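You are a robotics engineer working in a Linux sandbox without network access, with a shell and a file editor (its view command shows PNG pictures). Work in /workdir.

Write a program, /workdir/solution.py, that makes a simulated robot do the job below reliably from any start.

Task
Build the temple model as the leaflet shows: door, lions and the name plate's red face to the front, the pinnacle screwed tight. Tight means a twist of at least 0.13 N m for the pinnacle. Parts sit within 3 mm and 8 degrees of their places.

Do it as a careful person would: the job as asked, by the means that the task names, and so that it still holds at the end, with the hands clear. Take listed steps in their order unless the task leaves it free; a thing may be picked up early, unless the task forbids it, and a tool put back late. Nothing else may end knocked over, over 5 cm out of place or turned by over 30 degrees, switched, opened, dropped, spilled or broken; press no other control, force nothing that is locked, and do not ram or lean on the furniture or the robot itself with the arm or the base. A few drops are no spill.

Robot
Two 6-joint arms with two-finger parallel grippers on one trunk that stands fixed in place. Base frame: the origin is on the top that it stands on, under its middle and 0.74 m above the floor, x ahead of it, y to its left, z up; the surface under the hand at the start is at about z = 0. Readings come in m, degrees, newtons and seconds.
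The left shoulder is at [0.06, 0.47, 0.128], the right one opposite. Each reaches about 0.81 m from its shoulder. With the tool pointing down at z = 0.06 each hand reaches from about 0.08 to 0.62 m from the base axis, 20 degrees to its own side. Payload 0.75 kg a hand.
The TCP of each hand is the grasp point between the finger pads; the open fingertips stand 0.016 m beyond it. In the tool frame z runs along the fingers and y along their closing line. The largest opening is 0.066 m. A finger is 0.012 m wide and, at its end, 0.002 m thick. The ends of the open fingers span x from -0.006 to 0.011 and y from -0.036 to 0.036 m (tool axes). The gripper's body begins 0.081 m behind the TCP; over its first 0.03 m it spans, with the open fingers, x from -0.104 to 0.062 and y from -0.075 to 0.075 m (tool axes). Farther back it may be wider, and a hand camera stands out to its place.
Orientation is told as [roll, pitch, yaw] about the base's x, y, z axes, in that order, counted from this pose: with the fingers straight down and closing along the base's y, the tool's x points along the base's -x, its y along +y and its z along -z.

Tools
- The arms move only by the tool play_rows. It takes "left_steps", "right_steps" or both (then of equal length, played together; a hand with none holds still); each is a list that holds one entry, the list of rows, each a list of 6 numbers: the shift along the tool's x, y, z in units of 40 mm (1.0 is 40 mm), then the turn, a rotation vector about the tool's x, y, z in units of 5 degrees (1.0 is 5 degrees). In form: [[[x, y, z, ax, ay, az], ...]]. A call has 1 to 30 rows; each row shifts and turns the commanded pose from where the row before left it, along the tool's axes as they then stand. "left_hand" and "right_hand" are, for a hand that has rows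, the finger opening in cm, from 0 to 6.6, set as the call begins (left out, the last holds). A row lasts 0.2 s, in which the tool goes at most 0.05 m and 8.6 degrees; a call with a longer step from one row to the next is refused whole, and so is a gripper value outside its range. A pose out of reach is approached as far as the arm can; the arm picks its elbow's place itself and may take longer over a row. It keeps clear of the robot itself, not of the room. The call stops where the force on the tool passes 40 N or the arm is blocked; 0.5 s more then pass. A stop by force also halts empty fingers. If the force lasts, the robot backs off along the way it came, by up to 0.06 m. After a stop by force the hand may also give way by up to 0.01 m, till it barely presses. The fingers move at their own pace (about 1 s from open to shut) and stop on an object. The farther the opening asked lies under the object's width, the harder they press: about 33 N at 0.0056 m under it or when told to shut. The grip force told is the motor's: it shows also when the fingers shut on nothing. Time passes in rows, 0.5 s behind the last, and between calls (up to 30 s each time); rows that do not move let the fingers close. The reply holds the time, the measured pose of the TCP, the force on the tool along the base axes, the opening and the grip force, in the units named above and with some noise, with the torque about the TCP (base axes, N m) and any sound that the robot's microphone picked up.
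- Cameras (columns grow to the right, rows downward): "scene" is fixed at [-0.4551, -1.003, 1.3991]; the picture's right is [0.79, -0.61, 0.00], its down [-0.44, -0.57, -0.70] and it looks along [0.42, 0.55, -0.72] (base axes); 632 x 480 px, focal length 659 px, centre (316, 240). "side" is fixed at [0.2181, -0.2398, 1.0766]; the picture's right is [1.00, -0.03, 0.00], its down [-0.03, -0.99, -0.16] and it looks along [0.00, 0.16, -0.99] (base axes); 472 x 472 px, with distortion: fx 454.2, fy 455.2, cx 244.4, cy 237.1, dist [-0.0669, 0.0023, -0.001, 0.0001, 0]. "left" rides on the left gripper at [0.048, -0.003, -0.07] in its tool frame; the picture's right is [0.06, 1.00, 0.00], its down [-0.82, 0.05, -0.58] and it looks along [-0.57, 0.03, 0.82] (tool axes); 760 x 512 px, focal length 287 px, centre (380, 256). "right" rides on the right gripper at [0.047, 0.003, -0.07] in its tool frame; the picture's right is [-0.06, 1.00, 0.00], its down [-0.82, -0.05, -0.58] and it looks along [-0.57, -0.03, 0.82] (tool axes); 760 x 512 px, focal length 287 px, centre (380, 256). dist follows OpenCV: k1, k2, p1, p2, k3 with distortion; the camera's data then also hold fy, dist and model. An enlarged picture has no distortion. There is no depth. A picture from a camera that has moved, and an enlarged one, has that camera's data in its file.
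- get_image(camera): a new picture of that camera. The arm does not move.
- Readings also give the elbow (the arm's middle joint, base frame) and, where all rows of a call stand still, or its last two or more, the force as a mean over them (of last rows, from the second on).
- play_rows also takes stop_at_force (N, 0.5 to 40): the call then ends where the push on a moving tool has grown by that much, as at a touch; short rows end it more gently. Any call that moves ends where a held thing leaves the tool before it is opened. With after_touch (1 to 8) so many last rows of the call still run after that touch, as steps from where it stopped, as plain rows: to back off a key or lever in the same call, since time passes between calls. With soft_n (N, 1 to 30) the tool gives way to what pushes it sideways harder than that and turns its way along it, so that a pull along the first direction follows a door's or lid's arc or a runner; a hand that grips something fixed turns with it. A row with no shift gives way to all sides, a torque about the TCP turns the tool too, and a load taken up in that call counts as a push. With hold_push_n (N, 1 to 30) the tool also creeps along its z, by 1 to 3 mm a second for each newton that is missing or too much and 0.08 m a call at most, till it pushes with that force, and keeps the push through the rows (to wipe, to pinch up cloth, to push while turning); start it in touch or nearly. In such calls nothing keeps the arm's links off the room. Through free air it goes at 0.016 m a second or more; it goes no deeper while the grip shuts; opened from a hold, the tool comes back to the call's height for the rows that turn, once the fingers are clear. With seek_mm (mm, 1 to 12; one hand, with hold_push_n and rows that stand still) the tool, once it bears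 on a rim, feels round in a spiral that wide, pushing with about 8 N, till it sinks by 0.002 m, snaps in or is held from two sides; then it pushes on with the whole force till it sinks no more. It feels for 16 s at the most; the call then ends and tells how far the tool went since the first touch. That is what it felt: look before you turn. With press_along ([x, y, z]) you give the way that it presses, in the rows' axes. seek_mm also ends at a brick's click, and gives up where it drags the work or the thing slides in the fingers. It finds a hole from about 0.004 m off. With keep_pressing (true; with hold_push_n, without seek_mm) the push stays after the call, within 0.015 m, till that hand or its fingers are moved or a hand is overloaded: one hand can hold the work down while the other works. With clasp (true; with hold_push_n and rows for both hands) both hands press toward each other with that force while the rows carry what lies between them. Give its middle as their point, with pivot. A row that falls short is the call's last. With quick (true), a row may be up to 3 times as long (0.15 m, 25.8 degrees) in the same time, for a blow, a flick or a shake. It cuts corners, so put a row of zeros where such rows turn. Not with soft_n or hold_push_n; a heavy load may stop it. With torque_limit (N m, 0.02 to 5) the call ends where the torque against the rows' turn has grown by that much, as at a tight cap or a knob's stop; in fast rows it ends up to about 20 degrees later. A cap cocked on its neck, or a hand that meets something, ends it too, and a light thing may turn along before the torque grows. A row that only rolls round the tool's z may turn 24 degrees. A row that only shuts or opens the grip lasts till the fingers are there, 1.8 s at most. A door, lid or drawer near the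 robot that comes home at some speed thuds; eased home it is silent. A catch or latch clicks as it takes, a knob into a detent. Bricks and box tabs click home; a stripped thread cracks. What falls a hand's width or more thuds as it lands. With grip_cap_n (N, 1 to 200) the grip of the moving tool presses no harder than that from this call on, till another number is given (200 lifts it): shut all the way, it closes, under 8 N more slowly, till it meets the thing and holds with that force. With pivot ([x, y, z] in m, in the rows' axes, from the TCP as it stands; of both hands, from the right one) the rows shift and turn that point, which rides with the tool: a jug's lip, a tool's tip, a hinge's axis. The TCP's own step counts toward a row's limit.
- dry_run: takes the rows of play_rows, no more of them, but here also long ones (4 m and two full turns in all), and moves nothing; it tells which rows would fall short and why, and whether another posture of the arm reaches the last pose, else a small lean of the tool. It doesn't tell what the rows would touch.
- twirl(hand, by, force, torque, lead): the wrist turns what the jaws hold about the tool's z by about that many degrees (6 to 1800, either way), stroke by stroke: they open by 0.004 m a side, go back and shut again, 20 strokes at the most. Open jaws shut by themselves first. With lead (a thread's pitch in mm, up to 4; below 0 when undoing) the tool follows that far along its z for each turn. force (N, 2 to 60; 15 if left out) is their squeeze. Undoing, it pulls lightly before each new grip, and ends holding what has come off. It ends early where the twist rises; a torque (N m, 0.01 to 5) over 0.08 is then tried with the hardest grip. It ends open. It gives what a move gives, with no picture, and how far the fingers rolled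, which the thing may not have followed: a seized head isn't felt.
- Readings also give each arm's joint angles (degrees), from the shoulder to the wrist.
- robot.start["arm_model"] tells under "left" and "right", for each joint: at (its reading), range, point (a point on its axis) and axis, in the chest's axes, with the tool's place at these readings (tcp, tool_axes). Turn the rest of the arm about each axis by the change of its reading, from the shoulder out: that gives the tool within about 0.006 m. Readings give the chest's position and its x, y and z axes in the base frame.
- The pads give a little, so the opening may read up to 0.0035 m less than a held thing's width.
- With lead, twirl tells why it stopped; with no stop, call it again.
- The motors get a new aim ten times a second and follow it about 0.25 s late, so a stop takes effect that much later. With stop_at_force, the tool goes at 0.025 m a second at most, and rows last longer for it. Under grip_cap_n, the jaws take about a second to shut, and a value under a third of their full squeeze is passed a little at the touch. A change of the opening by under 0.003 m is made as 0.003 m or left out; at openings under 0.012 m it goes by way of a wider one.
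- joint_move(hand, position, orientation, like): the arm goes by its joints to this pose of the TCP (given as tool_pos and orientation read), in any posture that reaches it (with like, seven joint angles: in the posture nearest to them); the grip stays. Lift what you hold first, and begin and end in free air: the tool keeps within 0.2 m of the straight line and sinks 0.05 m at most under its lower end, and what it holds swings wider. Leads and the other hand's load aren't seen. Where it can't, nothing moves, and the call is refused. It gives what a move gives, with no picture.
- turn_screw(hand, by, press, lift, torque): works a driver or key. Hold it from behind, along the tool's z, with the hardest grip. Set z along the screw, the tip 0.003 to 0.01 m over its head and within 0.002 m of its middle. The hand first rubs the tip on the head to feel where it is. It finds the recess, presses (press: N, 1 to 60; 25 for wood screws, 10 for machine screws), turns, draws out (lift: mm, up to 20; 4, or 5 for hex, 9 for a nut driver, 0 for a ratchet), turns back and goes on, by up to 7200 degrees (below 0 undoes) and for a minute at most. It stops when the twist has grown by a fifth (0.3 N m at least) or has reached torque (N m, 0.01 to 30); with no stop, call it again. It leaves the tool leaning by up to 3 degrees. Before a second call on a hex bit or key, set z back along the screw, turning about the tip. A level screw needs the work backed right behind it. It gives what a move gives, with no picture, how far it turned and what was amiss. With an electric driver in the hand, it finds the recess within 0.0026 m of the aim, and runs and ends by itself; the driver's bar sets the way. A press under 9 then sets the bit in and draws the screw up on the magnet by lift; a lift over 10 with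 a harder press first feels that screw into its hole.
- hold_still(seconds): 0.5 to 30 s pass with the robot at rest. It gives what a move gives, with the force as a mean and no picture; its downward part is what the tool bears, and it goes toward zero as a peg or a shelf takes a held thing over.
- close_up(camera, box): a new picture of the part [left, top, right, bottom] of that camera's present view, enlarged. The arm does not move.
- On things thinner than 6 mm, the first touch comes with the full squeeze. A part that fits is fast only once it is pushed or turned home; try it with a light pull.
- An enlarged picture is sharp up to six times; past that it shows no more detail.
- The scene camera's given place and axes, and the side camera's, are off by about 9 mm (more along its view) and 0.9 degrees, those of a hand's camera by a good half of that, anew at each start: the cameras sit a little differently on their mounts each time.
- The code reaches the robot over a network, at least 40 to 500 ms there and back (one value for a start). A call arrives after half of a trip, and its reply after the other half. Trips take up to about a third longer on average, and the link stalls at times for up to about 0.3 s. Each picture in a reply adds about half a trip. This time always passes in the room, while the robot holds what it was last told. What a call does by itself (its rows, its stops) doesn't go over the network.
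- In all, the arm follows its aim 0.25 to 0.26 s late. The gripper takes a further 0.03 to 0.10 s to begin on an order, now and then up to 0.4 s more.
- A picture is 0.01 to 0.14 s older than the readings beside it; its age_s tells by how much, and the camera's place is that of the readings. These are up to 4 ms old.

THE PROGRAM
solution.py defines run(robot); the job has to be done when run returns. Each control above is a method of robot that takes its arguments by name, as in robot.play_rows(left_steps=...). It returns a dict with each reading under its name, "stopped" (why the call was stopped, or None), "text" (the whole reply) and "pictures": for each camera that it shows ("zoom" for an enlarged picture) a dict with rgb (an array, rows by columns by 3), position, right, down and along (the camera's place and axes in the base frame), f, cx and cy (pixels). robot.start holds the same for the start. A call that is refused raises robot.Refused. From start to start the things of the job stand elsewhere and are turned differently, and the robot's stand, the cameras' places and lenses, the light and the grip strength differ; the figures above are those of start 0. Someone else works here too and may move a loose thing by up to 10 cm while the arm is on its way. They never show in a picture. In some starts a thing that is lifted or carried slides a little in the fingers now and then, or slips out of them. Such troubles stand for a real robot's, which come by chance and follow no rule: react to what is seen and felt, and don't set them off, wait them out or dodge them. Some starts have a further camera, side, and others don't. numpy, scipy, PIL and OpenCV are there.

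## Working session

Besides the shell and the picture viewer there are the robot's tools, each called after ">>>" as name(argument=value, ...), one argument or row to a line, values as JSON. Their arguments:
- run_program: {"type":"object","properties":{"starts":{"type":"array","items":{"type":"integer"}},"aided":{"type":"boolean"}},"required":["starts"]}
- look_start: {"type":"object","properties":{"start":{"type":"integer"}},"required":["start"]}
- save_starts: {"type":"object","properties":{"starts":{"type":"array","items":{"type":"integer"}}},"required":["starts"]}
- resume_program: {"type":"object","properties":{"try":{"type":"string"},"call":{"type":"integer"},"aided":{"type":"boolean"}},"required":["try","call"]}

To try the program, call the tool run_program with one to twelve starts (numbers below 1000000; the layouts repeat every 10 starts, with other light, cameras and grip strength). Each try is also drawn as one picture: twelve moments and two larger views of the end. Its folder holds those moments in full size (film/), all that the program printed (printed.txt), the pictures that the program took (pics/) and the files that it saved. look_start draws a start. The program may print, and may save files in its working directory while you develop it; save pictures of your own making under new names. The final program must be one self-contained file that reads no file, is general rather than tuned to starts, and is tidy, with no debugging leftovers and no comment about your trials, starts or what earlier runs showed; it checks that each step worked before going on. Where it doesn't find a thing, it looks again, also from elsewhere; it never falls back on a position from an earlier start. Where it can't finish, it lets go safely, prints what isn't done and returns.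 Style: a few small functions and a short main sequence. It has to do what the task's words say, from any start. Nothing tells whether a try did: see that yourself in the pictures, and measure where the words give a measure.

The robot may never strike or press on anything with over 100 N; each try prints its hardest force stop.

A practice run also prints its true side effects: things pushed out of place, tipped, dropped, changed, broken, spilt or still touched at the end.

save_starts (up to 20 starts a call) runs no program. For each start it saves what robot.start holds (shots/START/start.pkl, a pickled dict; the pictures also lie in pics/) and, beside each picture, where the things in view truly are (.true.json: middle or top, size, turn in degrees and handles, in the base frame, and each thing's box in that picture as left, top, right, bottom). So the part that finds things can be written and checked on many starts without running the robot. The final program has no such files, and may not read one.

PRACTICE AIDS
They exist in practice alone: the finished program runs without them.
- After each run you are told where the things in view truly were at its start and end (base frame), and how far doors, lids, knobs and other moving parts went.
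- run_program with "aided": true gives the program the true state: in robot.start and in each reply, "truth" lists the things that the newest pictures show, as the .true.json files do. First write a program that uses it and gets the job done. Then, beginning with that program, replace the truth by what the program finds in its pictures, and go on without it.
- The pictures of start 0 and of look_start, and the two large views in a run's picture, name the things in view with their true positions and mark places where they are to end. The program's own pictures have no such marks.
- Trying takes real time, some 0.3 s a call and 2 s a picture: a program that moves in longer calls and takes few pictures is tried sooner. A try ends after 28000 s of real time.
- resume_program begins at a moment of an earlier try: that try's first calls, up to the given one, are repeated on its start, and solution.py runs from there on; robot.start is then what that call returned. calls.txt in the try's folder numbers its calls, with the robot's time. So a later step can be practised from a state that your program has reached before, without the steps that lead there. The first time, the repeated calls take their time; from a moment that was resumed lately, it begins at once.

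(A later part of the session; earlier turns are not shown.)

View /workdir/runs/002_start1/pics/000_scene.png

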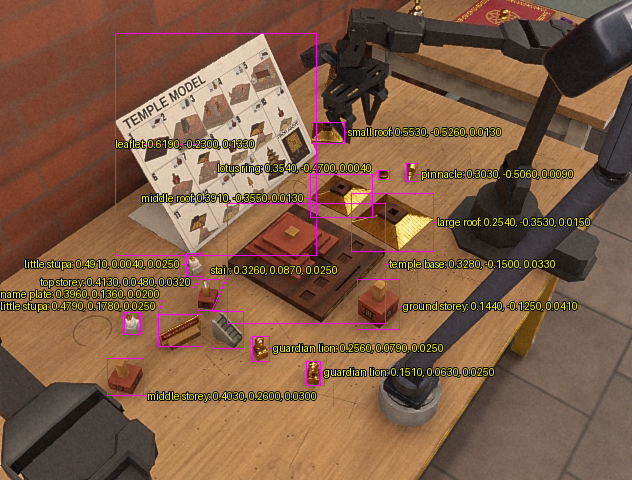

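View /workdir/runs/002_start1/pics/000_side.png

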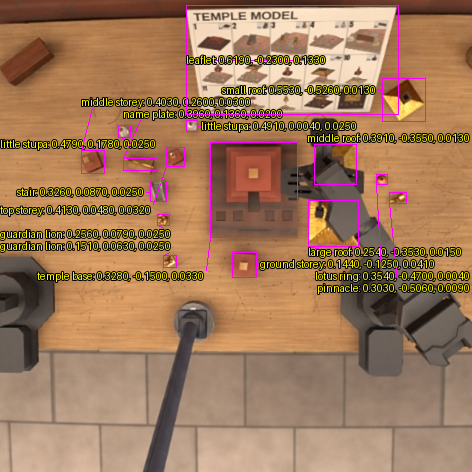

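```bash
cd /workdir; mkdir -p dev; cat > dev/survey.py <<'E'
import pickle, json, glob, numpy as np
from PIL import Image
for s in range(20):
    st=pickle.load(open(f'shots/{s}/start.pkl','rb'))
    th={}
    for f in glob.glob(f'shots/{s}/pics/*.true.json'):
        for t in json.load(open(f))['things']:
            th[(t['name'],tuple(t['centre']))]=t
    print('== start',s,list(st['pictures']), 'L',st['left_tool_pos'],'R',st['right_tool_pos'], st['chest position'])
    for c in ('scene','side'):
        if c in st['pictures']:
            p=st['pictures'][c]; print('   ',c,p['position'],p['along'],p['f'],p['rgb'].shape, p.get('dist'))
    p=st['pictures']['left']; print('   left',p['f'],p['rgb'].shape,p.get('dist'))
    if s<11:
      for k in sorted(th):
        t=th[k]; print('     ',t['name'],t['centre'],t['size'],t['yaw'],t['tilt'],{a:b for a,b in t.items() if a not in('name','centre','size','yaw','tilt','box','foot_top_z')})
E
python3 dev/survey.py
```

```text
== start 0 ['scene', 'right', 'left', 'side'] L [0.3268, 0.1319, 0.2202] R [0.328, -0.1294, 0.2209] [0.0001, -0.0001, 0.1279]
    scene [-0.4551 -1.003   1.3991] [ 0.4241  0.5513 -0.7184] 659.4 (480, 632, 3) None
    side [ 0.2181 -0.2398  1.0766] [ 0.0048  0.1589 -0.9873] 454.2 (472, 472, 3) [-0.0669  0.0023 -0.001   0.0001  0.    ]
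   left 286.6 (512, 760, 3) None
      ground storey [0.381, 0.11, 0.041] [0.054, 0.054, 0.082] -17.0 0 {}
      guardian lion [0.174, 0.184, 0.025] [0.022, 0.022, 0.05] -53.0 0 {}
      guardian lion [0.292, 0.137, 0.025] [0.022, 0.022, 0.05] -24.0 0 {}
      large roof [0.182, -0.268, 0.015] [0.125, 0.125, 0.029] -105.0 0 {}
      little stupa [0.075, 0.014, 0.025] [0.022, 0.022, 0.05] 23.0 0 {}
      little stupa [0.524, 0.204, 0.025] [0.022, 0.022, 0.05] -70.0 0 {}
      lotus ring [0.442, -0.16, 0.004] [0.025, 0.024, 0.008] 136.0 0 {}
      middle roof [0.403, -0.248, 0.013] [0.1, 0.1, 0.026] -85.0 0 {}
      middle storey [0.304, 0.198, 0.03] [0.042, 0.042, 0.059] -52.0 0 {}
      name plate [0.468, 0.092, 0.02] [0.08, 0.003, 0.03] -97.0 0 {}
      pinnacle [0.264, -0.385, 0.02] [0.024, 0.024, 0.04] -120.0 0 {}
      slotted block [0.468, 0.092, 0.007] [0.06, 0.036, 0.014] -97.0 0 {}
      small roof [0.365, -0.427, 0.013] [0.076, 0.076, 0.025] 147.0 0 {}
      stair [0.176, 0.106, 0.025] [0.026, 0.047, 0.049] -74.0 0 {}
      temple base [0.278, -0.05, 0.033] [0.216, 0.233, 0.065] -90.0 0 {}
      top storey [0.109, -0.064, 0.032] [0.032, 0.032, 0.064] 96.0 0 {}
== start 1 ['scene', 'right', 'left', 'side'] L [0.3962, 0.4698, 0.257] R [0.3109, -0.2791, 0.2625] [-0.0, -0.0002, 0.128]
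    scene [-0.2156  0.5427  0.9511] [ 0.4292 -0.5662 -0.7037] 659.4 (480, 632, 3) None
    side [ 0.2393 -0.175   1.2698] [-0.0195  0.025  -0.9995] 502.6 (472, 472, 3) [-0.0669  0.0023 -0.001   0.0001  0.    ]
   left 286.6 (512, 760, 3) None
      ground storey [0.144, -0.125, 0.041] [0.054, 0.054, 0.082] -5.0 0 {}
      guardian lion [0.151, 0.063, 0.025] [0.022, 0.022, 0.05] -149.0 0 {}
      guardian lion [0.256, 0.079, 0.025] [0.022, 0.022, 0.05] -114.0 0 {}
      large roof [0.254, -0.353, 0.015] [0.125, 0.125, 0.029] 176.0 0 {}
      leaflet [0.619, -0.23, 0.133] [0.42, 0.193, 0.265] -90.0 0 {}
      little stupa [0.479, 0.178, 0.025] [0.022, 0.022, 0.05] -60.0 0 {}
      little stupa [0.491, 0.004, 0.025] [0.022, 0.022, 0.05] -11.0 0 {}
      lotus ring [0.354, -0.47, 0.004] [0.025, 0.024, 0.008] 103.0 0 {}
      middle roof [0.391, -0.355, 0.013] [0.1, 0.1, 0.026] -88.0 0 {}
      middle storey [0.403, 0.26, 0.03] [0.042, 0.042, 0.059] 112.0 0 {}
      name plate [0.396, 0.136, 0.02] [0.08, 0.003, 0.03] -107.0 0 {}
      pinnacle [0.303, -0.506, 0.009] [0.024, 0.024, 0.04] 116.0 107 {}
      small roof [0.553, -0.526, 0.013] [0.076, 0.076, 0.025] 123.0 0 {}
      stair [0.326, 0.087, 0.025] [0.026, 0.047, 0.049] -86.0 0 {}
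      temple base [0.328, -0.15, 0.033] [0.216, 0.233, 0.065] -90.0 0 {}
      top storey [0.413, 0.048, 0.032] [0.032, 0.032, 0.064] -62.0 0 {}
== start 2 ['scene', 'right', 'left', 'side'] L [0.2884, -0.0021, 0.2195] R [0.3217, -0.267, 0.2824] [-0.0001, 0.0, 0.128]
    scene [-0.1557  0.2223  0.9431] [ 0.4117 -0.3581 -0.838 ] 557.4 (480, 632, 3) None
    side [ 0.1005 -0.4312  1.0619] [ 0.1191  0.3151 -0.9415] 393.0 (472, 472, 3) [-0.0669  0.0023 -0.001   0.0001  0.    ]
   left 286.6 (512, 760, 3) None
      ground storey [0.061, -0.1, 0.041] [0.054, 0.054, 0.082] -81.0 0 {}
      guardian lion [0.171, 0.042, 0.025] [0.022, 0.022, 0.05] -90.0 0 {}
      guardian lion [0.256, 0.142, 0.025] [0.022, 0.022, 0.05] -122.0 0 {}
      large roof [0.272, -0.354, 0.015] [0.125, 0.125, 0.029] -88.0 0 {}
      little stupa [0.453, 0.117, 0.025] [0.022, 0.022, 0.05] 179.0 0 {}
      little stupa [0.614, 0.089, 0.025] [0.022, 0.022, 0.05] 4.0 0 {}
      lotus ring [0.088, -0.212, 0.004] [0.025, 0.024, 0.008] 40.0 0 {}
      middle roof [0.442, -0.325, 0.013] [0.1, 0.1, 0.026] -91.0 0 {}
      middle storey [0.343, 0.196, 0.03] [0.042, 0.042, 0.059] -107.0 0 {}
      name plate [0.519, 0.08, 0.02] [0.08, 0.003, 0.03] -66.0 0 {}
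      pinnacle [0.332, -0.512, 0.008] [0.024, 0.024, 0.04] 55.0 106 {}
      slotted block [0.519, 0.08, 0.007] [0.06, 0.036, 0.014] -66.0 0 {}
      small roof [0.441, -0.46, 0.013] [0.076, 0.076, 0.025] -45.0 0 {}
      stair [0.368, 0.041, 0.025] [0.026, 0.047, 0.049] -83.0 0 {}
      temple base [0.328, -0.15, 0.033] [0.216, 0.233, 0.065] -90.0 0 {}
      top storey [0.061, 0.097, 0.032] [0.032, 0.032, 0.064] -26.0 0 {}
== start 3 ['scene', 'right', 'left', 'side'] L [0.2884, 0.01, 0.2195] R [0.3038, -0.2877, 0.3444] [0.0001, -0.0, 0.128]
    scene [ 0.3602 -0.9566  0.7236] [-0.0261  0.7396 -0.6725] 518.6 (480, 632, 3) None
    side [ 0.0717 -0.1691  1.1338] [ 0.15    0.002  -0.9887] 476.2 (472, 472, 3) [-0.0669  0.0023 -0.001   0.0001  0.    ]
   left 286.6 (512, 760, 3) None
      ground storey [0.337, 0.035, 0.041] [0.054, 0.054, 0.082] -95.0 0 {}
      guardian lion [0.142, 0.003, 0.025] [0.022, 0.022, 0.05] 26.0 0 {}
      guardian lion [0.221, 0.185, 0.025] [0.022, 0.022, 0.05] 166.0 0 {}
      large roof [0.28, -0.368, 0.015] [0.125, 0.125, 0.029] -88.0 0 {}
      little stupa [0.504, 0.243, 0.025] [0.022, 0.022, 0.05] -139.0 0 {}
      little stupa [0.534, 0.113, 0.025] [0.022, 0.022, 0.05] -129.0 0 {}
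      lotus ring [0.198, -0.461, 0.004] [0.025, 0.024, 0.008] 92.0 0 {}
      middle roof [0.442, -0.349, 0.013] [0.1, 0.1, 0.026] -150.0 0 {}
      middle storey [0.237, 0.099, 0.03] [0.042, 0.042, 0.059] -99.0 0 {}
      name plate [0.596, -0.007, 0.02] [0.08, 0.003, 0.03] -77.0 0 {}
      pinnacle [0.126, -0.342, 0.02] [0.024, 0.024, 0.04] -92.0 0 {}
      slotted block [0.596, -0.007, 0.007] [0.06, 0.036, 0.014] -77.0 0 {}
      small roof [0.462, -0.542, 0.013] [0.076, 0.076, 0.025] -161.0 0 {}
      stair [0.126, -0.061, 0.025] [0.026, 0.047, 0.049] -69.0 0 {}
      temple base [0.328, -0.15, 0.033] [0.216, 0.233, 0.065] -90.0 0 {}
      top storey [0.404, 0.085, 0.032] [0.032, 0.032, 0.064] 112.0 0 {}
== start 4 ['scene', 'right', 'left', 'side'] L [0.3953, 0.4707, 0.2032] R [0.3086, -0.3412, 0.3049] [-0.0, -0.0001, 0.1279]
    scene [-0.23    0.5384  0.896 ] [ 0.4583 -0.6185 -0.6383] 659.4 (480, 632, 3) None
    side [-0.031  -0.2435  1.1951] [ 0.214   0.0204 -0.9766] 422.9 (472, 472, 3) [-0.0669  0.0023 -0.001   0.0001  0.    ]
   left 286.6 (512, 760, 3) None
      ground storey [0.407, 0.217, 0.041] [0.054, 0.054, 0.082] -39.0 0 {}
      guardian lion [0.28, 0.138, 0.025] [0.022, 0.022, 0.05] -110.0 0 {}
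      guardian lion [0.353, 0.061, 0.025] [0.022, 0.022, 0.05] -36.0 0 {}
      large roof [0.234, -0.364, 0.015] [0.125, 0.125, 0.029] -96.0 0 {}
      little stupa [0.138, -0.169, 0.025] [0.022, 0.022, 0.05] -134.0 0 {}
      little stupa [0.328, 0.177, 0.025] [0.022, 0.022, 0.05] -75.0 0 {}
      lotus ring [0.465, -0.509, 0.004] [0.025, 0.024, 0.008] -70.0 0 {}
      middle roof [0.351, -0.599, 0.013] [0.1, 0.1, 0.026] -96.0 0 {}
      middle storey [0.519, 0.141, 0.03] [0.042, 0.042, 0.059] 123.0 0 {}
      name plate [0.524, 0.032, 0.02] [0.08, 0.003, 0.03] -119.0 0 {}
      pinnacle [0.188, -0.509, 0.02] [0.024, 0.024, 0.04] -123.0 0 {}
      small roof [0.389, -0.358, 0.013] [0.076, 0.076, 0.025] -15.0 0 {}
      stair [0.148, -0.046, 0.025] [0.026, 0.047, 0.049] -118.0 0 {}
      temple base [0.328, -0.15, 0.033] [0.216, 0.233, 0.065] -90.0 0 {}
      timber offcut [0.66, 0.43, 0.018] [0.13, 0.05, 0.035] -55.0 0 {}
      top storey [0.232, 0.076, 0.032] [0.032, 0.032, 0.064] -94.0 0 {}
== start 5 ['scene', 'right', 'left', 'side'] L [0.3494, 0.047, 0.2199] R [0.3567, -0.2798, 0.255] [-0.0001, 0.0, 0.1279]
    scene [0.5086 0.6201 0.6777] [-0.2867 -0.6941 -0.6603] 584.4 (480, 632, 3) None
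    side [-0.6552 -0.967   1.296 ] [ 0.551   0.5167 -0.6553] 599.5 (472, 472, 3) [-0.0669  0.0023 -0.001   0.0001  0.    ]
   left 286.6 (512, 760, 3) None
      ground storey [0.472, 0.238, 0.041] [0.054, 0.054, 0.082] 139.0 0 {}
      guardian lion [0.138, 0.105, 0.025] [0.022, 0.022, 0.05] -85.0 0 {}
      guardian lion [0.331, 0.23, 0.025] [0.022, 0.022, 0.05] 57.0 0 {}
      large roof [0.28, -0.251, 0.015] [0.125, 0.125, 0.029] -92.0 0 {}
      little stupa [0.153, -0.093, 0.025] [0.022, 0.022, 0.05] 138.0 0 {}
      little stupa [0.253, 0.152, 0.025] [0.022, 0.022, 0.05] 111.0 0 {}
      lotus ring [0.446, -0.441, 0.004] [0.025, 0.024, 0.008] 106.0 0 {}
      middle roof [0.425, -0.26, 0.013] [0.1, 0.1, 0.026] -75.0 0 {}
      middle storey [0.408, 0.141, 0.03] [0.042, 0.042, 0.059] 29.0 0 {}
      name plate [0.483, 0.122, 0.02] [0.08, 0.003, 0.03] -73.0 0 {}
      pinnacle [0.146, -0.372, 0.02] [0.024, 0.024, 0.04] -93.0 0 {}
      slotted block [0.483, 0.122, 0.007] [0.06, 0.036, 0.014] -73.0 0 {}
      small roof [0.143, -0.242, 0.013] [0.076, 0.076, 0.025] -80.0 0 {}
      stair [0.139, -0.007, 0.025] [0.026, 0.047, 0.049] -93.0 0 {}
      temple base [0.328, -0.05, 0.033] [0.216, 0.233, 0.065] -90.0 0 {}
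      top storey [0.255, 0.247, 0.032] [0.032, 0.032, 0.064] -140.0 0 {}
== start 6 ['scene', 'right', 'left', 'side'] L [0.2861, 0.0359, 0.269] R [0.3679, -0.2721, 0.2549] [-0.0002, -0.0001, 0.1281]
    scene [-0.4573 -1.2033  1.3131] [ 0.4313  0.5976 -0.6759] 659.4 (480, 632, 3) None
    side [0.0109 0.0429 1.0499] [ 0.3129 -0.1192 -0.9423] 417.8 (472, 472, 3) [-0.0669  0.0023 -0.001   0.0001  0.    ]
   left 286.6 (512, 760, 3) None
      ground storey [0.497, 0.14, 0.041] [0.054, 0.054, 0.082] -26.0 0 {}
      guardian lion [0.133, 0.073, 0.025] [0.022, 0.022, 0.05] -130.0 0 {}
      guardian lion [0.361, 0.044, 0.025] [0.022, 0.022, 0.05] -78.0 0 {}
      large roof [0.247, -0.372, 0.015] [0.125, 0.125, 0.029] 92.0 0 {}
      leaflet [0.645, -0.228, 0.133] [0.42, 0.193, 0.265] -91.0 0 {}
      little stupa [0.484, -0.052, 0.025] [0.022, 0.022, 0.05] -101.0 0 {}
      little stupa [0.525, 0.209, 0.025] [0.022, 0.022, 0.05] 100.0 0 {}
      lotus ring [0.45, -0.514, 0.004] [0.025, 0.024, 0.008] 35.0 0 {}
      middle roof [0.407, -0.398, 0.013] [0.1, 0.1, 0.026] -153.0 0 {}
      middle storey [0.309, 0.207, 0.03] [0.042, 0.042, 0.059] 164.0 0 {}
      name plate [0.526, 0.046, 0.02] [0.08, 0.003, 0.03] -88.0 0 {}
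      pinnacle [0.204, -0.485, 0.02] [0.024, 0.024, 0.04] -124.0 0 {}
      small roof [0.294, -0.572, 0.013] [0.076, 0.076, 0.025] -6.0 0 {}
      stair [0.244, 0.015, 0.025] [0.026, 0.047, 0.049] -89.0 0 {}
      temple base [0.328, -0.15, 0.033] [0.216, 0.233, 0.065] -90.0 0 {}
      top storey [0.162, -0.099, 0.032] [0.032, 0.032, 0.064] -120.0 0 {}
== start 7 ['scene', 'right', 'left', 'side'] L [0.3473, 0.059, 0.2194] R [0.2906, -0.2011, 0.2933] [0.0, 0.0, 0.128]
    scene [-0.2718  1.0483  1.1815] [ 0.3691 -0.6546 -0.6598] 659.4 (480, 632, 3) None
    side [-0.1533 -0.1736  1.3226] [ 0.3751  0.0384 -0.9262] 567.3 (472, 472, 3) [-0.0669  0.0023 -0.001   0.0001  0.    ]
   left 286.6 (512, 760, 3) None
      ground storey [0.65, 0.172, 0.041] [0.054, 0.054, 0.082] -15.0 0 {}
      guardian lion [0.135, 0.075, 0.025] [0.022, 0.022, 0.05] -103.0 0 {}
      guardian lion [0.347, 0.123, 0.025] [0.022, 0.022, 0.05] -27.0 0 {}
      large roof [0.05, -0.191, 0.015] [0.125, 0.125, 0.029] 20.0 0 {}
      little stupa [0.298, 0.165, 0.025] [0.022, 0.022, 0.05] 174.0 0 {}
      little stupa [0.416, 0.134, 0.025] [0.022, 0.022, 0.05] 113.0 0 {}
      lotus ring [0.221, -0.431, 0.004] [0.025, 0.024, 0.008] 125.0 0 {}
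      middle roof [0.271, -0.263, 0.013] [0.1, 0.1, 0.026] 54.0 0 {}
      middle storey [0.06, 0.143, 0.03] [0.042, 0.042, 0.059] -18.0 0 {}
      name plate [0.524, 0.177, 0.02] [0.08, 0.003, 0.03] -94.0 0 {}
      pinnacle [0.274, -0.417, 0.02] [0.024, 0.024, 0.04] -102.0 0 {}
      slotted block [0.524, 0.177, 0.007] [0.06, 0.036, 0.014] -94.0 0 {}
      small roof [0.404, -0.433, 0.013] [0.076, 0.076, 0.025] 29.0 0 {}
      stair [0.257, 0.095, 0.025] [0.026, 0.047, 0.049] -92.0 0 {}
      temple base [0.328, -0.05, 0.033] [0.216, 0.233, 0.065] -90.0 0 {}
      top storey [0.424, 0.257, 0.032] [0.032, 0.032, 0.064] -108.0 0 {}
== start 8 ['scene', 'right', 'left', 'side'] L [0.3953, 0.4696, 0.2033] R [0.2588, -0.3844, 0.3424] [-0.0001, 0.0, 0.1281]
    scene [-0.1678  0.5333  0.9624] [ 0.3357 -0.5955 -0.7298] 659.4 (480, 632, 3) None
    side [-0.1331  0.0783  1.5235] [ 0.3247 -0.046  -0.9447] 539.4 (472, 472, 3) [-0.0669  0.0023 -0.001   0.0001  0.    ]
   left 286.6 (512, 760, 3) None
      ground storey [0.325, 0.065, 0.041] [0.054, 0.054, 0.082] -73.0 0 {}
      guardian lion [0.186, 0.072, 0.025] [0.022, 0.022, 0.05] -32.0 0 {}
      guardian lion [0.221, 0.186, 0.025] [0.022, 0.022, 0.05] -140.0 0 {}
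      large roof [0.248, -0.341, 0.015] [0.125, 0.125, 0.029] -87.0 0 {}
      little stupa [0.44, 0.13, 0.025] [0.022, 0.022, 0.05] 36.0 0 {}
      little stupa [0.487, -0.101, 0.025] [0.022, 0.022, 0.05] 125.0 0 {}
      lotus ring [0.2, -0.472, 0.004] [0.025, 0.024, 0.008] -95.0 0 {}
      middle roof [0.45, -0.34, 0.013] [0.1, 0.1, 0.026] -95.0 0 {}
      middle storey [0.377, 0.163, 0.03] [0.042, 0.042, 0.059] -128.0 0 {}
      name plate [0.405, 0.022, 0.02] [0.08, 0.003, 0.03] -94.0 0 {}
      pinnacle [0.338, -0.487, 0.02] [0.024, 0.024, 0.04] -67.0 0 {}
      small roof [0.428, -0.5, 0.013] [0.076, 0.076, 0.025] 22.0 0 {}
      stair [0.108, -0.09, 0.025] [0.026, 0.047, 0.049] -71.0 0 {}
      temple base [0.328, -0.15, 0.033] [0.216, 0.233, 0.065] -90.0 0 {}
      timber offcut [0.66, 0.43, 0.018] [0.13, 0.05, 0.035] -55.0 0 {}
      top storey [0.142, -0.008, 0.032] [0.032, 0.032, 0.064] -54.0 0 {}
== start 9 ['scene', 'right', 'left', 'side'] L [0.2686, 0.1044, 0.2808] R [0.3235, -0.1406, 0.2726] [-0.0, 0.0001, 0.1281]
    scene [ 0.5866 -1.0967  0.7989] [-0.2214  0.788  -0.5745] 659.4 (480, 632, 3) None
    side [ 0.0795 -0.2371  1.005 ] [ 0.2363  0.1957 -0.9518] 452.4 (472, 472, 3) [-0.0669  0.0023 -0.001   0.0001  0.    ]
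   left 286.6 (512, 760, 3) None
      ground storey [0.404, 0.236, 0.041] [0.054, 0.054, 0.082] 159.0 0 {}
      guardian lion [0.164, 0.234, 0.025] [0.022, 0.022, 0.05] -110.0 0 {}
      guardian lion [0.278, 0.171, 0.025] [0.022, 0.022, 0.05] -51.0 0 {}
      large roof [0.272, -0.257, 0.015] [0.125, 0.125, 0.029] -96.0 0 {}
      leaflet [0.634, -0.126, 0.133] [0.42, 0.193, 0.265] -93.0 0 {}
      little stupa [0.396, 0.166, 0.025] [0.022, 0.022, 0.05] -45.0 0 {}
      little stupa [0.49, 0.079, 0.025] [0.022, 0.022, 0.05] -26.0 0 {}
      lotus ring [0.125, -0.336, 0.004] [0.025, 0.024, 0.008] -61.0 0 {}
      middle roof [0.432, -0.282, 0.013] [0.1, 0.1, 0.026] -126.0 0 {}
      middle storey [0.126, 0.039, 0.03] [0.042, 0.042, 0.059] 100.0 0 {}
      name plate [0.505, 0.168, 0.02] [0.08, 0.003, 0.03] -100.0 0 {}
      pinnacle [0.232, -0.382, 0.008] [0.024, 0.024, 0.04] -152.0 106 {}
      small roof [0.342, -0.422, 0.013] [0.076, 0.076, 0.025] -31.0 0 {}
      stair [0.279, 0.114, 0.025] [0.026, 0.047, 0.049] -77.0 0 {}
      temple base [0.328, -0.05, 0.033] [0.216, 0.233, 0.065] -90.0 0 {}
      top storey [0.144, 0.157, 0.032] [0.032, 0.032, 0.064] -144.0 0 {}
== start 10 ['scene', 'right', 'left', 'side'] L [0.3216, 0.1438, 0.2206] R [0.3068, -0.1744, 0.2429] [-0.0002, -0.0001, 0.1282]
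    scene [-0.1802 -0.7969  1.1534] [ 0.3921  0.5275 -0.7537] 659.4 (480, 632, 3) None
    side [ 0.2603 -0.3388  1.0581] [ 0.0238  0.2085 -0.9777] 394.7 (472, 472, 3) [-0.0669  0.0023 -0.001   0.0001  0.    ]
   left 286.6 (512, 760, 3) None
      ground storey [0.381, 0.11, 0.041] [0.054, 0.054, 0.082] -17.0 0 {}
      guardian lion [0.174, 0.184, 0.025] [0.022, 0.022, 0.05] -53.0 0 {}
      guardian lion [0.292, 0.137, 0.025] [0.022, 0.022, 0.05] -24.0 0 {}
      large roof [0.182, -0.268, 0.015] [0.125, 0.125, 0.029] -105.0 0 {}
      little stupa [0.075, 0.014, 0.025] [0.022, 0.022, 0.05] 23.0 0 {}
      little stupa [0.524, 0.204, 0.025] [0.022, 0.022, 0.05] -70.0 0 {}
      lotus ring [0.442, -0.16, 0.004] [0.025, 0.024, 0.008] 136.0 0 {}
      middle roof [0.403, -0.248, 0.013] [0.1, 0.1, 0.026] -85.0 0 {}
      middle storey [0.304, 0.198, 0.03] [0.042, 0.042, 0.059] -52.0 0 {}
      name plate [0.468, 0.092, 0.02] [0.08, 0.003, 0.03] -97.0 0 {}
      pinnacle [0.264, -0.385, 0.02] [0.024, 0.024, 0.04] -120.0 0 {}
      slotted block [0.468, 0.092, 0.007] [0.06, 0.036, 0.014] -97.0 0 {}
      small roof [0.365, -0.427, 0.013] [0.076, 0.076, 0.025] 147.0 0 {}
      stair [0.176, 0.106, 0.025] [0.026, 0.047, 0.049] -74.0 0 {}
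      temple base [0.278, -0.05, 0.033] [0.216, 0.233, 0.065] -90.0 0 {}
      top storey [0.109, -0.064, 0.032] [0.032, 0.032, 0.064] 96.0 0 {}
== start 11 ['scene', 'right', 'left', 'side'] L [0.3953, 0.4696, 0.2036] R [0.298, -0.2934, 0.3324] [-0.0, -0.0001, 0.1281]
    scene [-0.3741  0.6607  0.7233] [ 0.6315 -0.5913 -0.5015] 569.8 (480, 632, 3) None
    side [-0.0324  0.1961  1.209 ] [ 0.3522 -0.1665 -0.921 ] 431.9 (472, 472, 3) [-0.0669  0.0023 -0.001   0.0001  0.    ]
   left 286.6 (512, 760, 3) None
== start 12 ['scene', 'right', 'left', 'side'] L [0.2882, 0.0025, 0.2197] R [0.391, -0.4263, 0.2786] [0.0001, -0.0001, 0.1279]
    scene [-0.1811 -1.0402  1.5523] [ 0.2328  0.526  -0.818 ] 659.4 (480, 632, 3) None
    side [ 0.1045 -0.1964  1.1036] [ 0.1219  0.0095 -0.9925] 385.1 (472, 472, 3) [-0.0669  0.0023 -0.001   0.0001  0.    ]
   left 286.6 (512, 760, 3) None
== start 13 ['scene', 'right', 'left', 'side'] L [0.4025, 0.5901, 0.21] R [0.3266, -0.3618, 0.3282] [-0.0001, 0.0001, 0.128]
    scene [-0.2195  0.54    1.0305] [ 0.5326 -0.4175 -0.7362] 555.0 (480, 632, 3) None
    side [-0.1456  0.1849  1.5746] [ 0.3284 -0.1899 -0.9253] 599.5 (472, 472, 3) [-0.0669  0.0023 -0.001   0.0001  0.    ]
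   left 286.6 (512, 760, 3) None
== start 14 ['scene', 'right', 'left', 'side'] L [0.3961, 0.4705, 0.2404] R [0.3931, -0.4502, 0.2459] [-0.0001, -0.0001, 0.1279]
    scene [-0.1537  0.5379  0.9394] [ 0.4081 -0.6121 -0.6773] 659.4 (480, 632, 3) None
    side [-0.0768 -0.0988  1.194 ] [ 0.2531  0.004  -0.9674] 345.9 (472, 472, 3) [-0.0669  0.0023 -0.001   0.0001  0.    ]
   left 286.6 (512, 760, 3) None
== start 15 ['scene', 'right', 'left', 'side'] L [0.2875, 0.0199, 0.2196] R [0.3103, -0.2804, 0.3151] [-0.0001, 0.0, 0.1281]
    scene [-0.4138 -0.7332  1.0696] [ 0.5238  0.4955 -0.6929] 659.4 (480, 632, 3) None
    side [ 0.3033 -0.0023  1.4414] [-0.0656 -0.0606 -0.996 ] 508.5 (472, 472, 3) [-0.0669  0.0023 -0.001   0.0001  0.    ]
   left 286.6 (512, 760, 3) None
== start 16 ['scene', 'right', 'left', 'side'] L [0.3824, 0.6365, 0.2095] R [0.3201, -0.2684, 0.267] [-0.0, -0.0001, 0.1281]
    scene [-0.0846  0.7779  0.8698] [ 0.4228 -0.595  -0.6836] 627.5 (480, 632, 3) None
    side [ 0.0629 -0.2201  1.2261] [ 0.255   0.0575 -0.9652] 481.8 (472, 472, 3) [-0.0669  0.0023 -0.001   0.0001  0.    ]
   left 286.6 (512, 760, 3) None
== start 17 ['scene', 'right', 'left', 'side'] L [0.3449, 0.0707, 0.2201] R [0.2921, -0.1988, 0.3048] [-0.0001, 0.0, 0.128]
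    scene [-0.3917 -1.1841  1.1826] [ 0.4196  0.6546 -0.6288] 659.4 (480, 632, 3) None
    side [ 0.2228 -0.3027  1.3998] [ 0.0471  0.1817 -0.9822] 591.8 (472, 472, 3) [-0.0669  0.0023 -0.001   0.0001  0.    ]
   left 286.6 (512, 760, 3) None
== start 18 ['scene', 'right', 'left', 'side'] L [0.288, -0.0057, 0.2194] R [0.3197, -0.4516, 0.2601] [0.0001, 0.0001, 0.1281]
    scene [-0.0023 -0.6667  0.9414] [ 0.2087  0.4829 -0.8505] 609.4 (480, 632, 3) None
    side [0.0813 0.0403 1.0782] [ 0.184  -0.2022 -0.9619] 516.2 (472, 472, 3) [-0.0669  0.0023 -0.001   0.0001  0.    ]
   left 286.6 (512, 760, 3) None
== start 19 ['scene', 'right', 'left', 'side'] L [0.3304, 0.1221, 0.2535] R [0.3153, -0.1579, 0.2211] [0.0001, -0.0, 0.128]
    scene [-0.1554  0.3802  0.7376] [ 0.5162 -0.4428 -0.7331] 580.5 (480, 632, 3) None
    side [ 0.445  -0.3568  1.3541] [-0.1073  0.2166 -0.9703] 557.8 (472, 472, 3) [-0.0669  0.0023 -0.001   0.0001  0.    ]
   left 286.6 (512, 760, 3) None
```

```bash
cd /workdir; cat > dev/mont.py <<'E'
import pickle, numpy as np, sys
from PIL import Image
def mont(ims, cols, out, scale=1):
    w=max(i.shape[1] for i in ims); h=max(i.shape[0] for i in ims)
    rows=(len(ims)+cols-1)//cols
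    M=np.zeros((rows*h,cols*w,3),np.uint8)
    for k,i in enumerate(ims):
        if i.ndim==2: i=np.dstack([i]*3)
        M[(k//cols)*h:(k//cols)*h+i.shape[0],(k%cols)*w:(k%cols)*w+i.shape[1]]=i
    im=Image.fromarray(M)
    if scale!=1: im=im.resize((int(im.width*scale),int(im.height*scale)),Image.LANCZOS)
    im.save(out)
if __name__=='__main__':
    S=[pickle.load(open(f'shots/{s}/start.pkl','rb')) for s in range(20)]
    mont([s['pictures']['scene']['rgb'] for s in S[2:11]],3,'dev/m_scene.png')
E
python3 dev/mont.py
cat > solution.py <<'E'
import pickle
def run(robot):
    r=robot.close_up(camera="scene", box=[110,30,320,255])
    print(r['text']); print({k:v for k,v in r['pictures']['zoom'].items() if k!='rgb'}, r['pictures']['zoom']['rgb'].shape)
    r=robot.close_up(camera="side", box=[180,0,405,120])
    print(r['text']); print({k:v for k,v in r['pictures']['zoom'].items() if k!='rgb'}, r['pictures']['zoom']['rgb'].shape)
    r=robot.close_up(camera="scene", box=[220,195,390,330])
    r=robot.close_up(camera="scene", box=[100,245,260,400])
    r=robot.close_up(camera="scene", box=[300,115,440,260])
    r=robot.close_up(camera="side", box=[200,130,310,245])
    print(dir(robot))
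E
```

```text
(no output)
```

View /workdir/dev/m_scene.png

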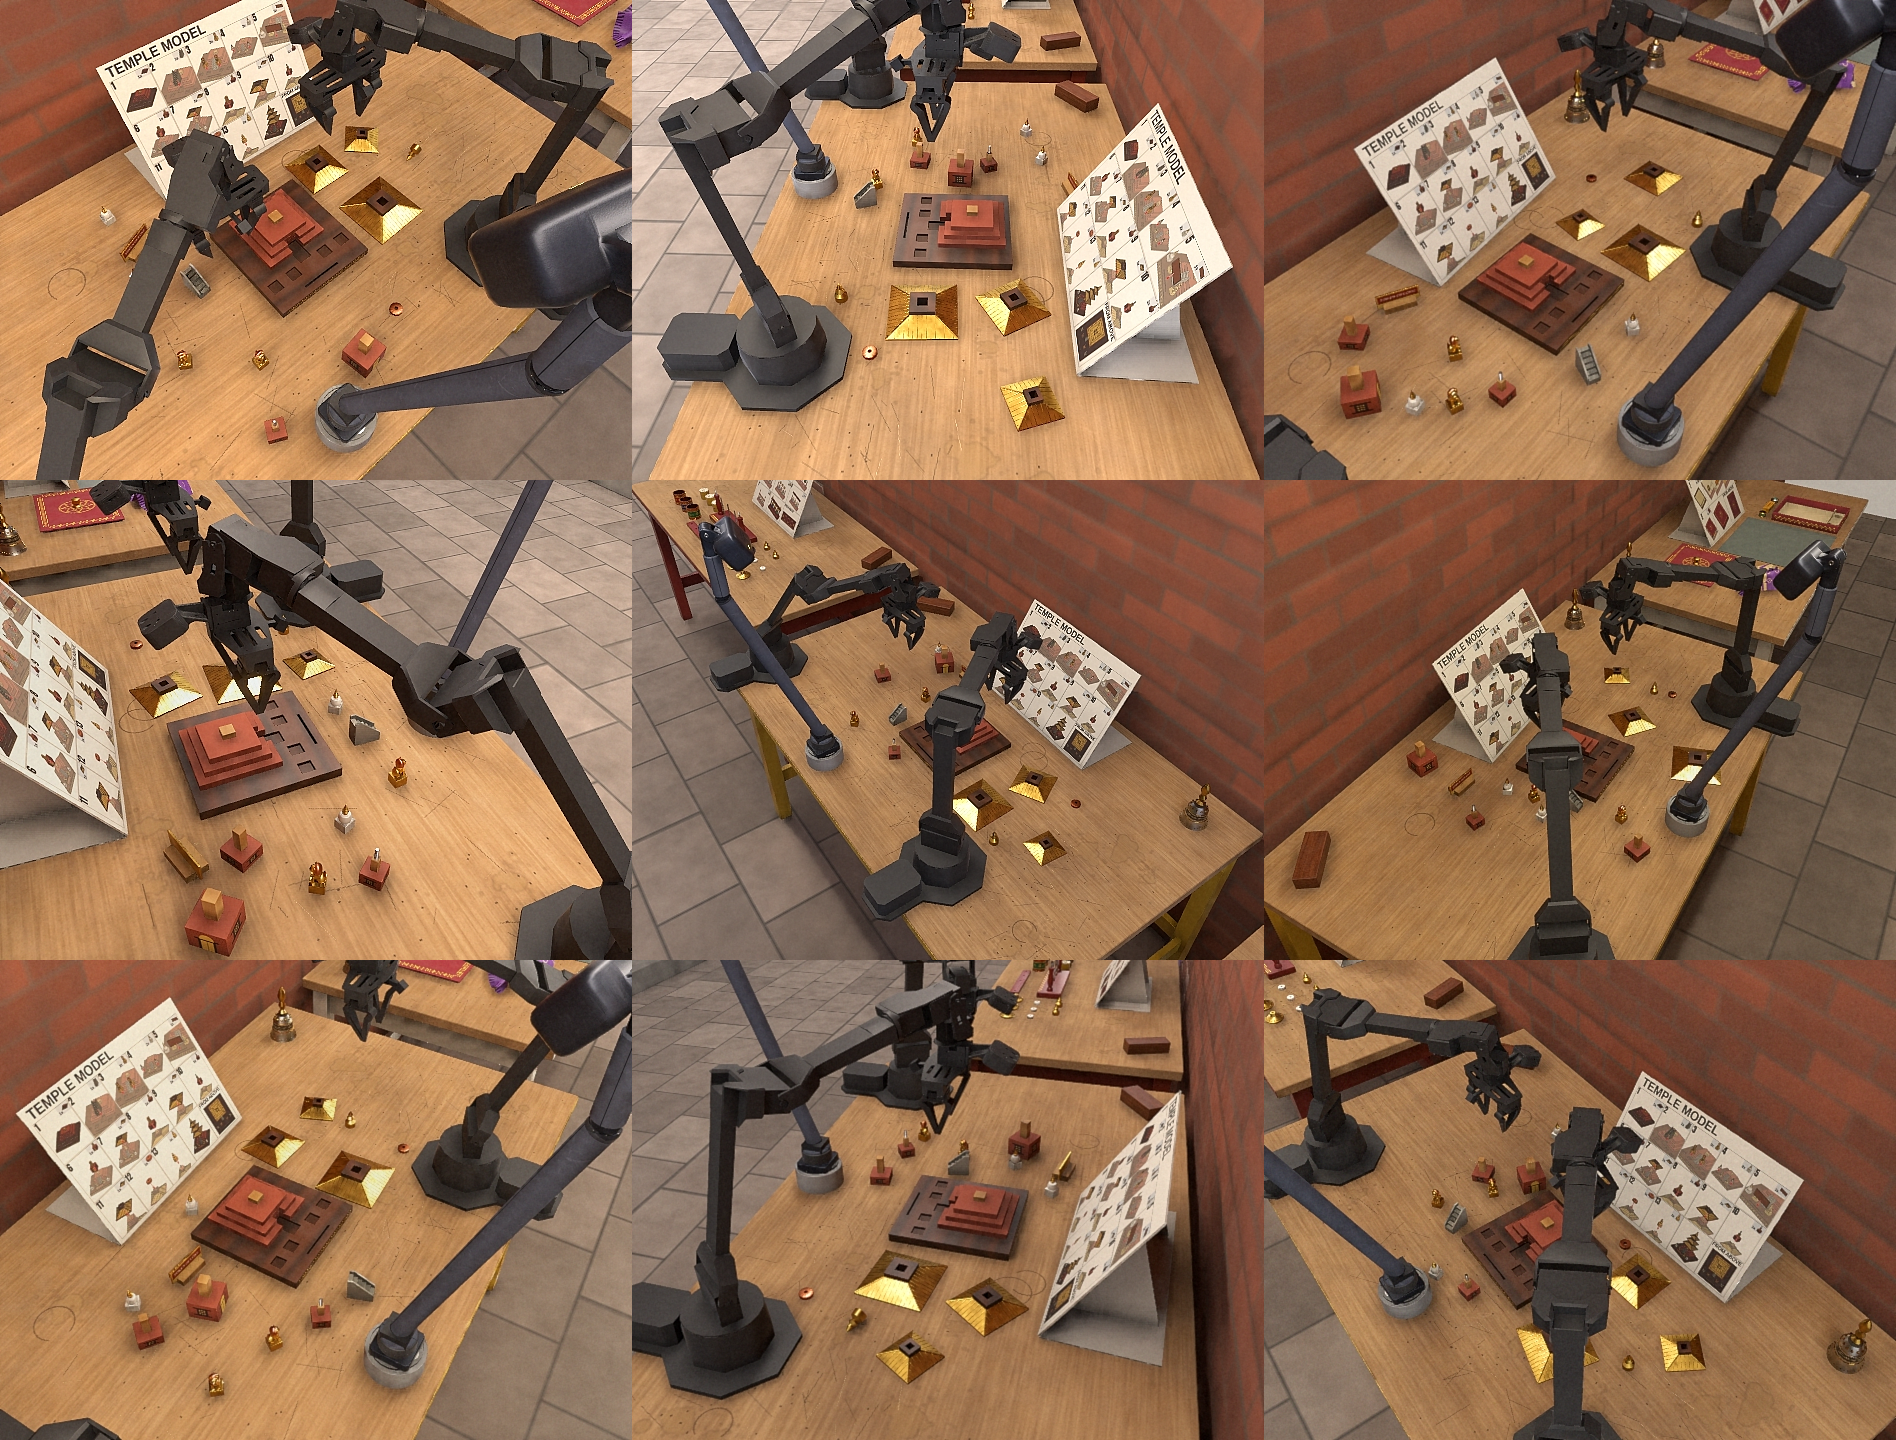

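>>> run_program(
  starts=[1],
  aided=true,
)

```text
start 1: the program ran to its end; ended at 2 s after 6 calls; force stops 0; side effects: none; picture: runs/003_start1/film.png
truly, at the start (base frame, m): stair middle [0.326, 0.087, 0.025], turned -86.0 degrees; guardian lion middle [0.151, 0.063, 0.025], turned -149.0 degrees; guardian lion middle [0.256, 0.079, 0.025], turned -114.0 degrees; little stupa middle [0.479, 0.178, 0.025], turned -60.0 degrees; little stupa middle [0.491, 0.004, 0.025], turned -11.0 degrees; name plate middle [0.396, 0.136, 0.02], turned -107.0 degrees; ground storey middle [0.144, -0.125, 0.041], turned -5.0 degrees; large roof middle [0.254, -0.353, 0.015], turned 176.0 degrees; middle storey middle [0.403, 0.26, 0.03], turned 112.0 degrees; middle roof middle [0.391, -0.355, 0.013], turned -88.0 degrees; top storey middle [0.413, 0.048, 0.032], turned -62.0 degrees; small roof middle [0.553, -0.526, 0.013], turned 123.0 degrees; lotus ring middle [0.354, -0.47, 0.004], turned 103.0 degrees; pinnacle middle [0.303, -0.506, 0.009], turned 116.0 degrees; temple base middle [0.328, -0.15, 0.033], turned -90.0 degrees; leaflet middle [0.619, -0.23, 0.133], turned -90.0 degrees
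truly, at the end (base frame, m): stair middle [0.326, 0.087, 0.025], turned -86.0 degrees; guardian lion middle [0.151, 0.063, 0.025], turned -149.0 degrees; guardian lion middle [0.256, 0.079, 0.025], turned -114.0 degrees; little stupa middle [0.479, 0.178, 0.025], turned -60.0 degrees; little stupa middle [0.491, 0.004, 0.025], turned -11.0 degrees; name plate middle [0.396, 0.136, 0.02], turned -107.0 degrees; ground storey middle [0.144, -0.125, 0.041], turned -5.0 degrees; large roof middle [0.254, -0.353, 0.015], turned 176.0 degrees; middle storey middle [0.403, 0.26, 0.03], turned 112.0 degrees; middle roof middle [0.391, -0.355, 0.013], turned -88.0 degrees; top storey middle [0.413, 0.048, 0.032], turned -62.0 degrees; small roof middle [0.553, -0.526, 0.013], turned 123.0 degrees; lotus ring middle [0.354, -0.47, 0.004], turned 103.0 degrees; pinnacle middle [0.303, -0.506, 0.009], turned 116.0 degrees; temple base middle [0.328, -0.15, 0.033], turned -90.0 degrees; leaflet middle [0.619, -0.23, 0.133], turned -90.0 degrees
2.13 times; it has an f, cx and cy of its own
{'position': array([-0.2156,  0.5427,  0.9511]), 'right': array([-0.7969, -0.6041,  0.    ]), 'down': array([-0.4252,  0.5608, -0.7105]), 'along': array([ 0.4292, -0.5662, -0.7037]), 'f': 1406.7, 'cx': 531.5, 'cy': 448.0, 'age_s': 0.109} (480, 632, 3)
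2.06 times; it has an f, cx and cy of its own
{'position': array([ 0.2393, -0.175 ,  1.2698]), 'right': array([-2.000e-04, -9.997e-01, -2.500e-02]), 'down': array([-9.998e-01, -3.000e-04,  1.950e-02]), 'along': array([-0.0195,  0.025 , -0.9995]), 'f': 1033.6, 'cx': 134.4, 'cy': 521.0, 'age_s': 0.125} (472, 472, 3)
['Refused', '__class__', '__copy__', '__deepcopy__', '__delattr__', '__dict__', '__dir__', '__doc__', '__eq__', '__firstlineno__', '__format__', '__ge__', '__getattr__', '__getattribute__', '__getstate__', '__gt__', '__hash__', '__init__', '__init_subclass__', '__le__', '__lt__', '__module__', '__ne__', '__new__', '__reduce__', '__reduce_ex__', '__repr__', '__setattr__', '__sizeof__', '__static_attributes__', '__str__', '__subclasshook__', '__weakref__', '_answer', '_n', 'start']
```

```bash
cd /workdir; ls -R runs/003_start1; cat runs/003_start1/calls.txt; head -c 1500 runs/003_start1/printed.txt
```

```text
runs/003_start1:
calls.txt
film
film.png
pics
printed.txt
solution.py

runs/003_start1/film:
00_0s.png
01_0s.png
02_0s.png
03_0s.png
04_0s.png
05_0s.png
06_2s.png
07_2s.png
08_2s.png
09_2s.png
10_2s.png
11_2s.png

runs/003_start1/pics:
000_left.json
000_left.png
000_right.json
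000_right.png
000_scene.json
000_scene.png
000_side.json
000_side.png
001_zoom.json
001_zoom.png
002_zoom.json
002_zoom.png
003_zoom.json
003_zoom.png
004_zoom.json
004_zoom.png
005_zoom.json
005_zoom.png
006_zoom.json
006_zoom.png
1 0.1 s close_up
2 0.4 s close_up
3 0.6 s close_up
4 0.9 s close_up
5 1.1 s close_up
6 1.4 s close_up
2.13 times; it has an f, cx and cy of its own
{'position': array([-0.2156,  0.5427,  0.9511]), 'right': array([-0.7969, -0.6041,  0.    ]), 'down': array([-0.4252,  0.5608, -0.7105]), 'along': array([ 0.4292, -0.5662, -0.7037]), 'f': 1406.7, 'cx': 531.5, 'cy': 448.0, 'age_s': 0.109} (480, 632, 3)
2.06 times; it has an f, cx and cy of its own
{'position': array([ 0.2393, -0.175 ,  1.2698]), 'right': array([-2.000e-04, -9.997e-01, -2.500e-02]), 'down': array([-9.998e-01, -3.000e-04,  1.950e-02]), 'along': array([-0.0195,  0.025 , -0.9995]), 'f': 1033.6, 'cx': 134.4, 'cy': 521.0, 'age_s': 0.125} (472, 472, 3)
['Refused', '__class__', '__copy__', '__deepcopy__', '__delattr__', '__dict__', '__dir__', '__doc__', '__eq__', '__firstlineno__', '__format__', '__ge__', '__getattr__', '__getattribute__', '__getstate__', '__gt__', '__hash__', '__init__', '__init_subclass__', '__le__', '__lt__', '__module__', '__ne__', '__new__', '__reduce__', '__reduce_ex__', '__repr__', '__setattr__', '__sizeof__', '__static_attributes__', '__str__', '__subclasshook__', '__weakref__', '_answer', '_n', 'start']
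```

```bash
cd /workdir; python3 -c "
import sys; sys.path.insert(0,'dev')
from mont import *
mont([np.array(Image.open(f'runs/003_start1/pics/00{i}_zoom.png').convert('RGB')) for i in range(1,7)],3,'dev/m.png')"
```

```text
(no output)
```

View /workdir/dev/m.png

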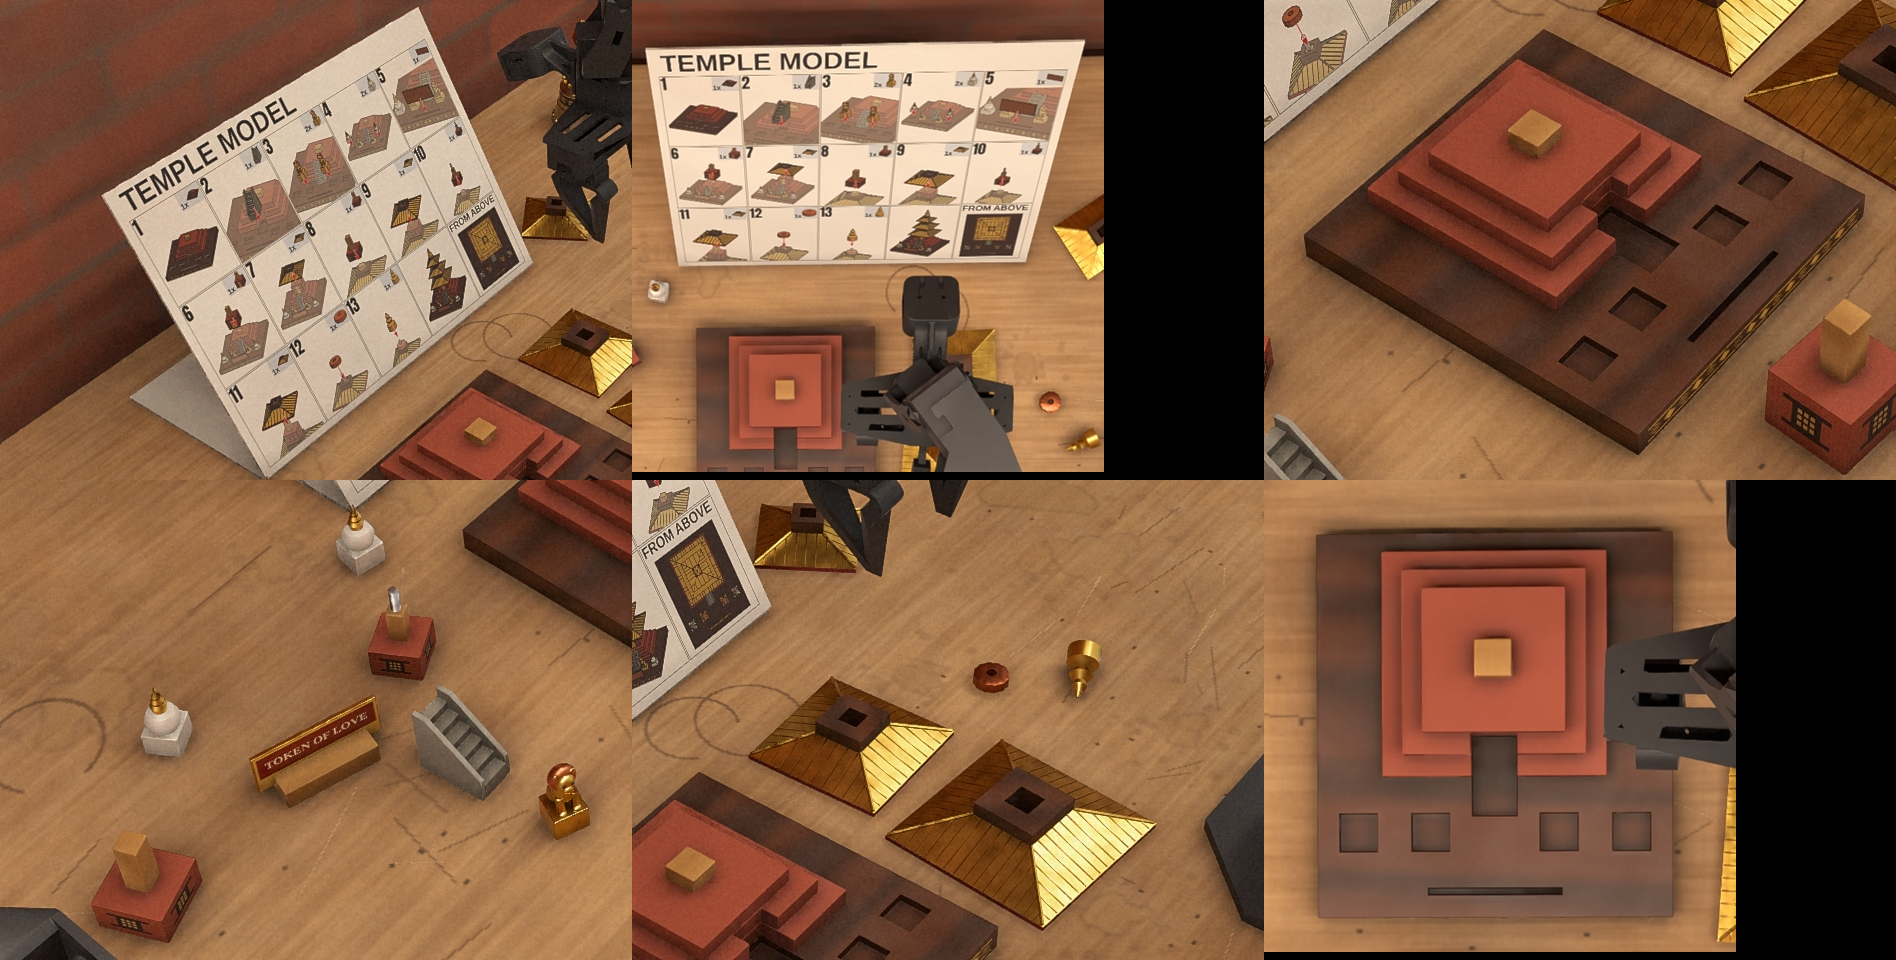

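```bash
cd /workdir; cat > solution.py <<'E'
import numpy as np
def proj(p,X):
    d=np.array(X)-p['position']; z=d@p['along']
    return p['cx']+p['f']*(d@p['right'])/z, p['cy']+p['f']*(d@p['down'])/z
def run(robot):
    for x in (190,260,330):
        for y in (15,60):
            robot.close_up(camera="side", box=[x,y,x+76,y+60])
    p=robot.start['pictures']['scene']
    for t in robot.start['truth']:
        print(t)
        if t['name'] in('leaflet','temple base'): continue
        u,v=proj(p,t['centre'])
        robot.close_up(camera="scene", box=[int(u-50),int(v-38),int(u+50),int(v+38)])
E
```

```text
(no output)
```

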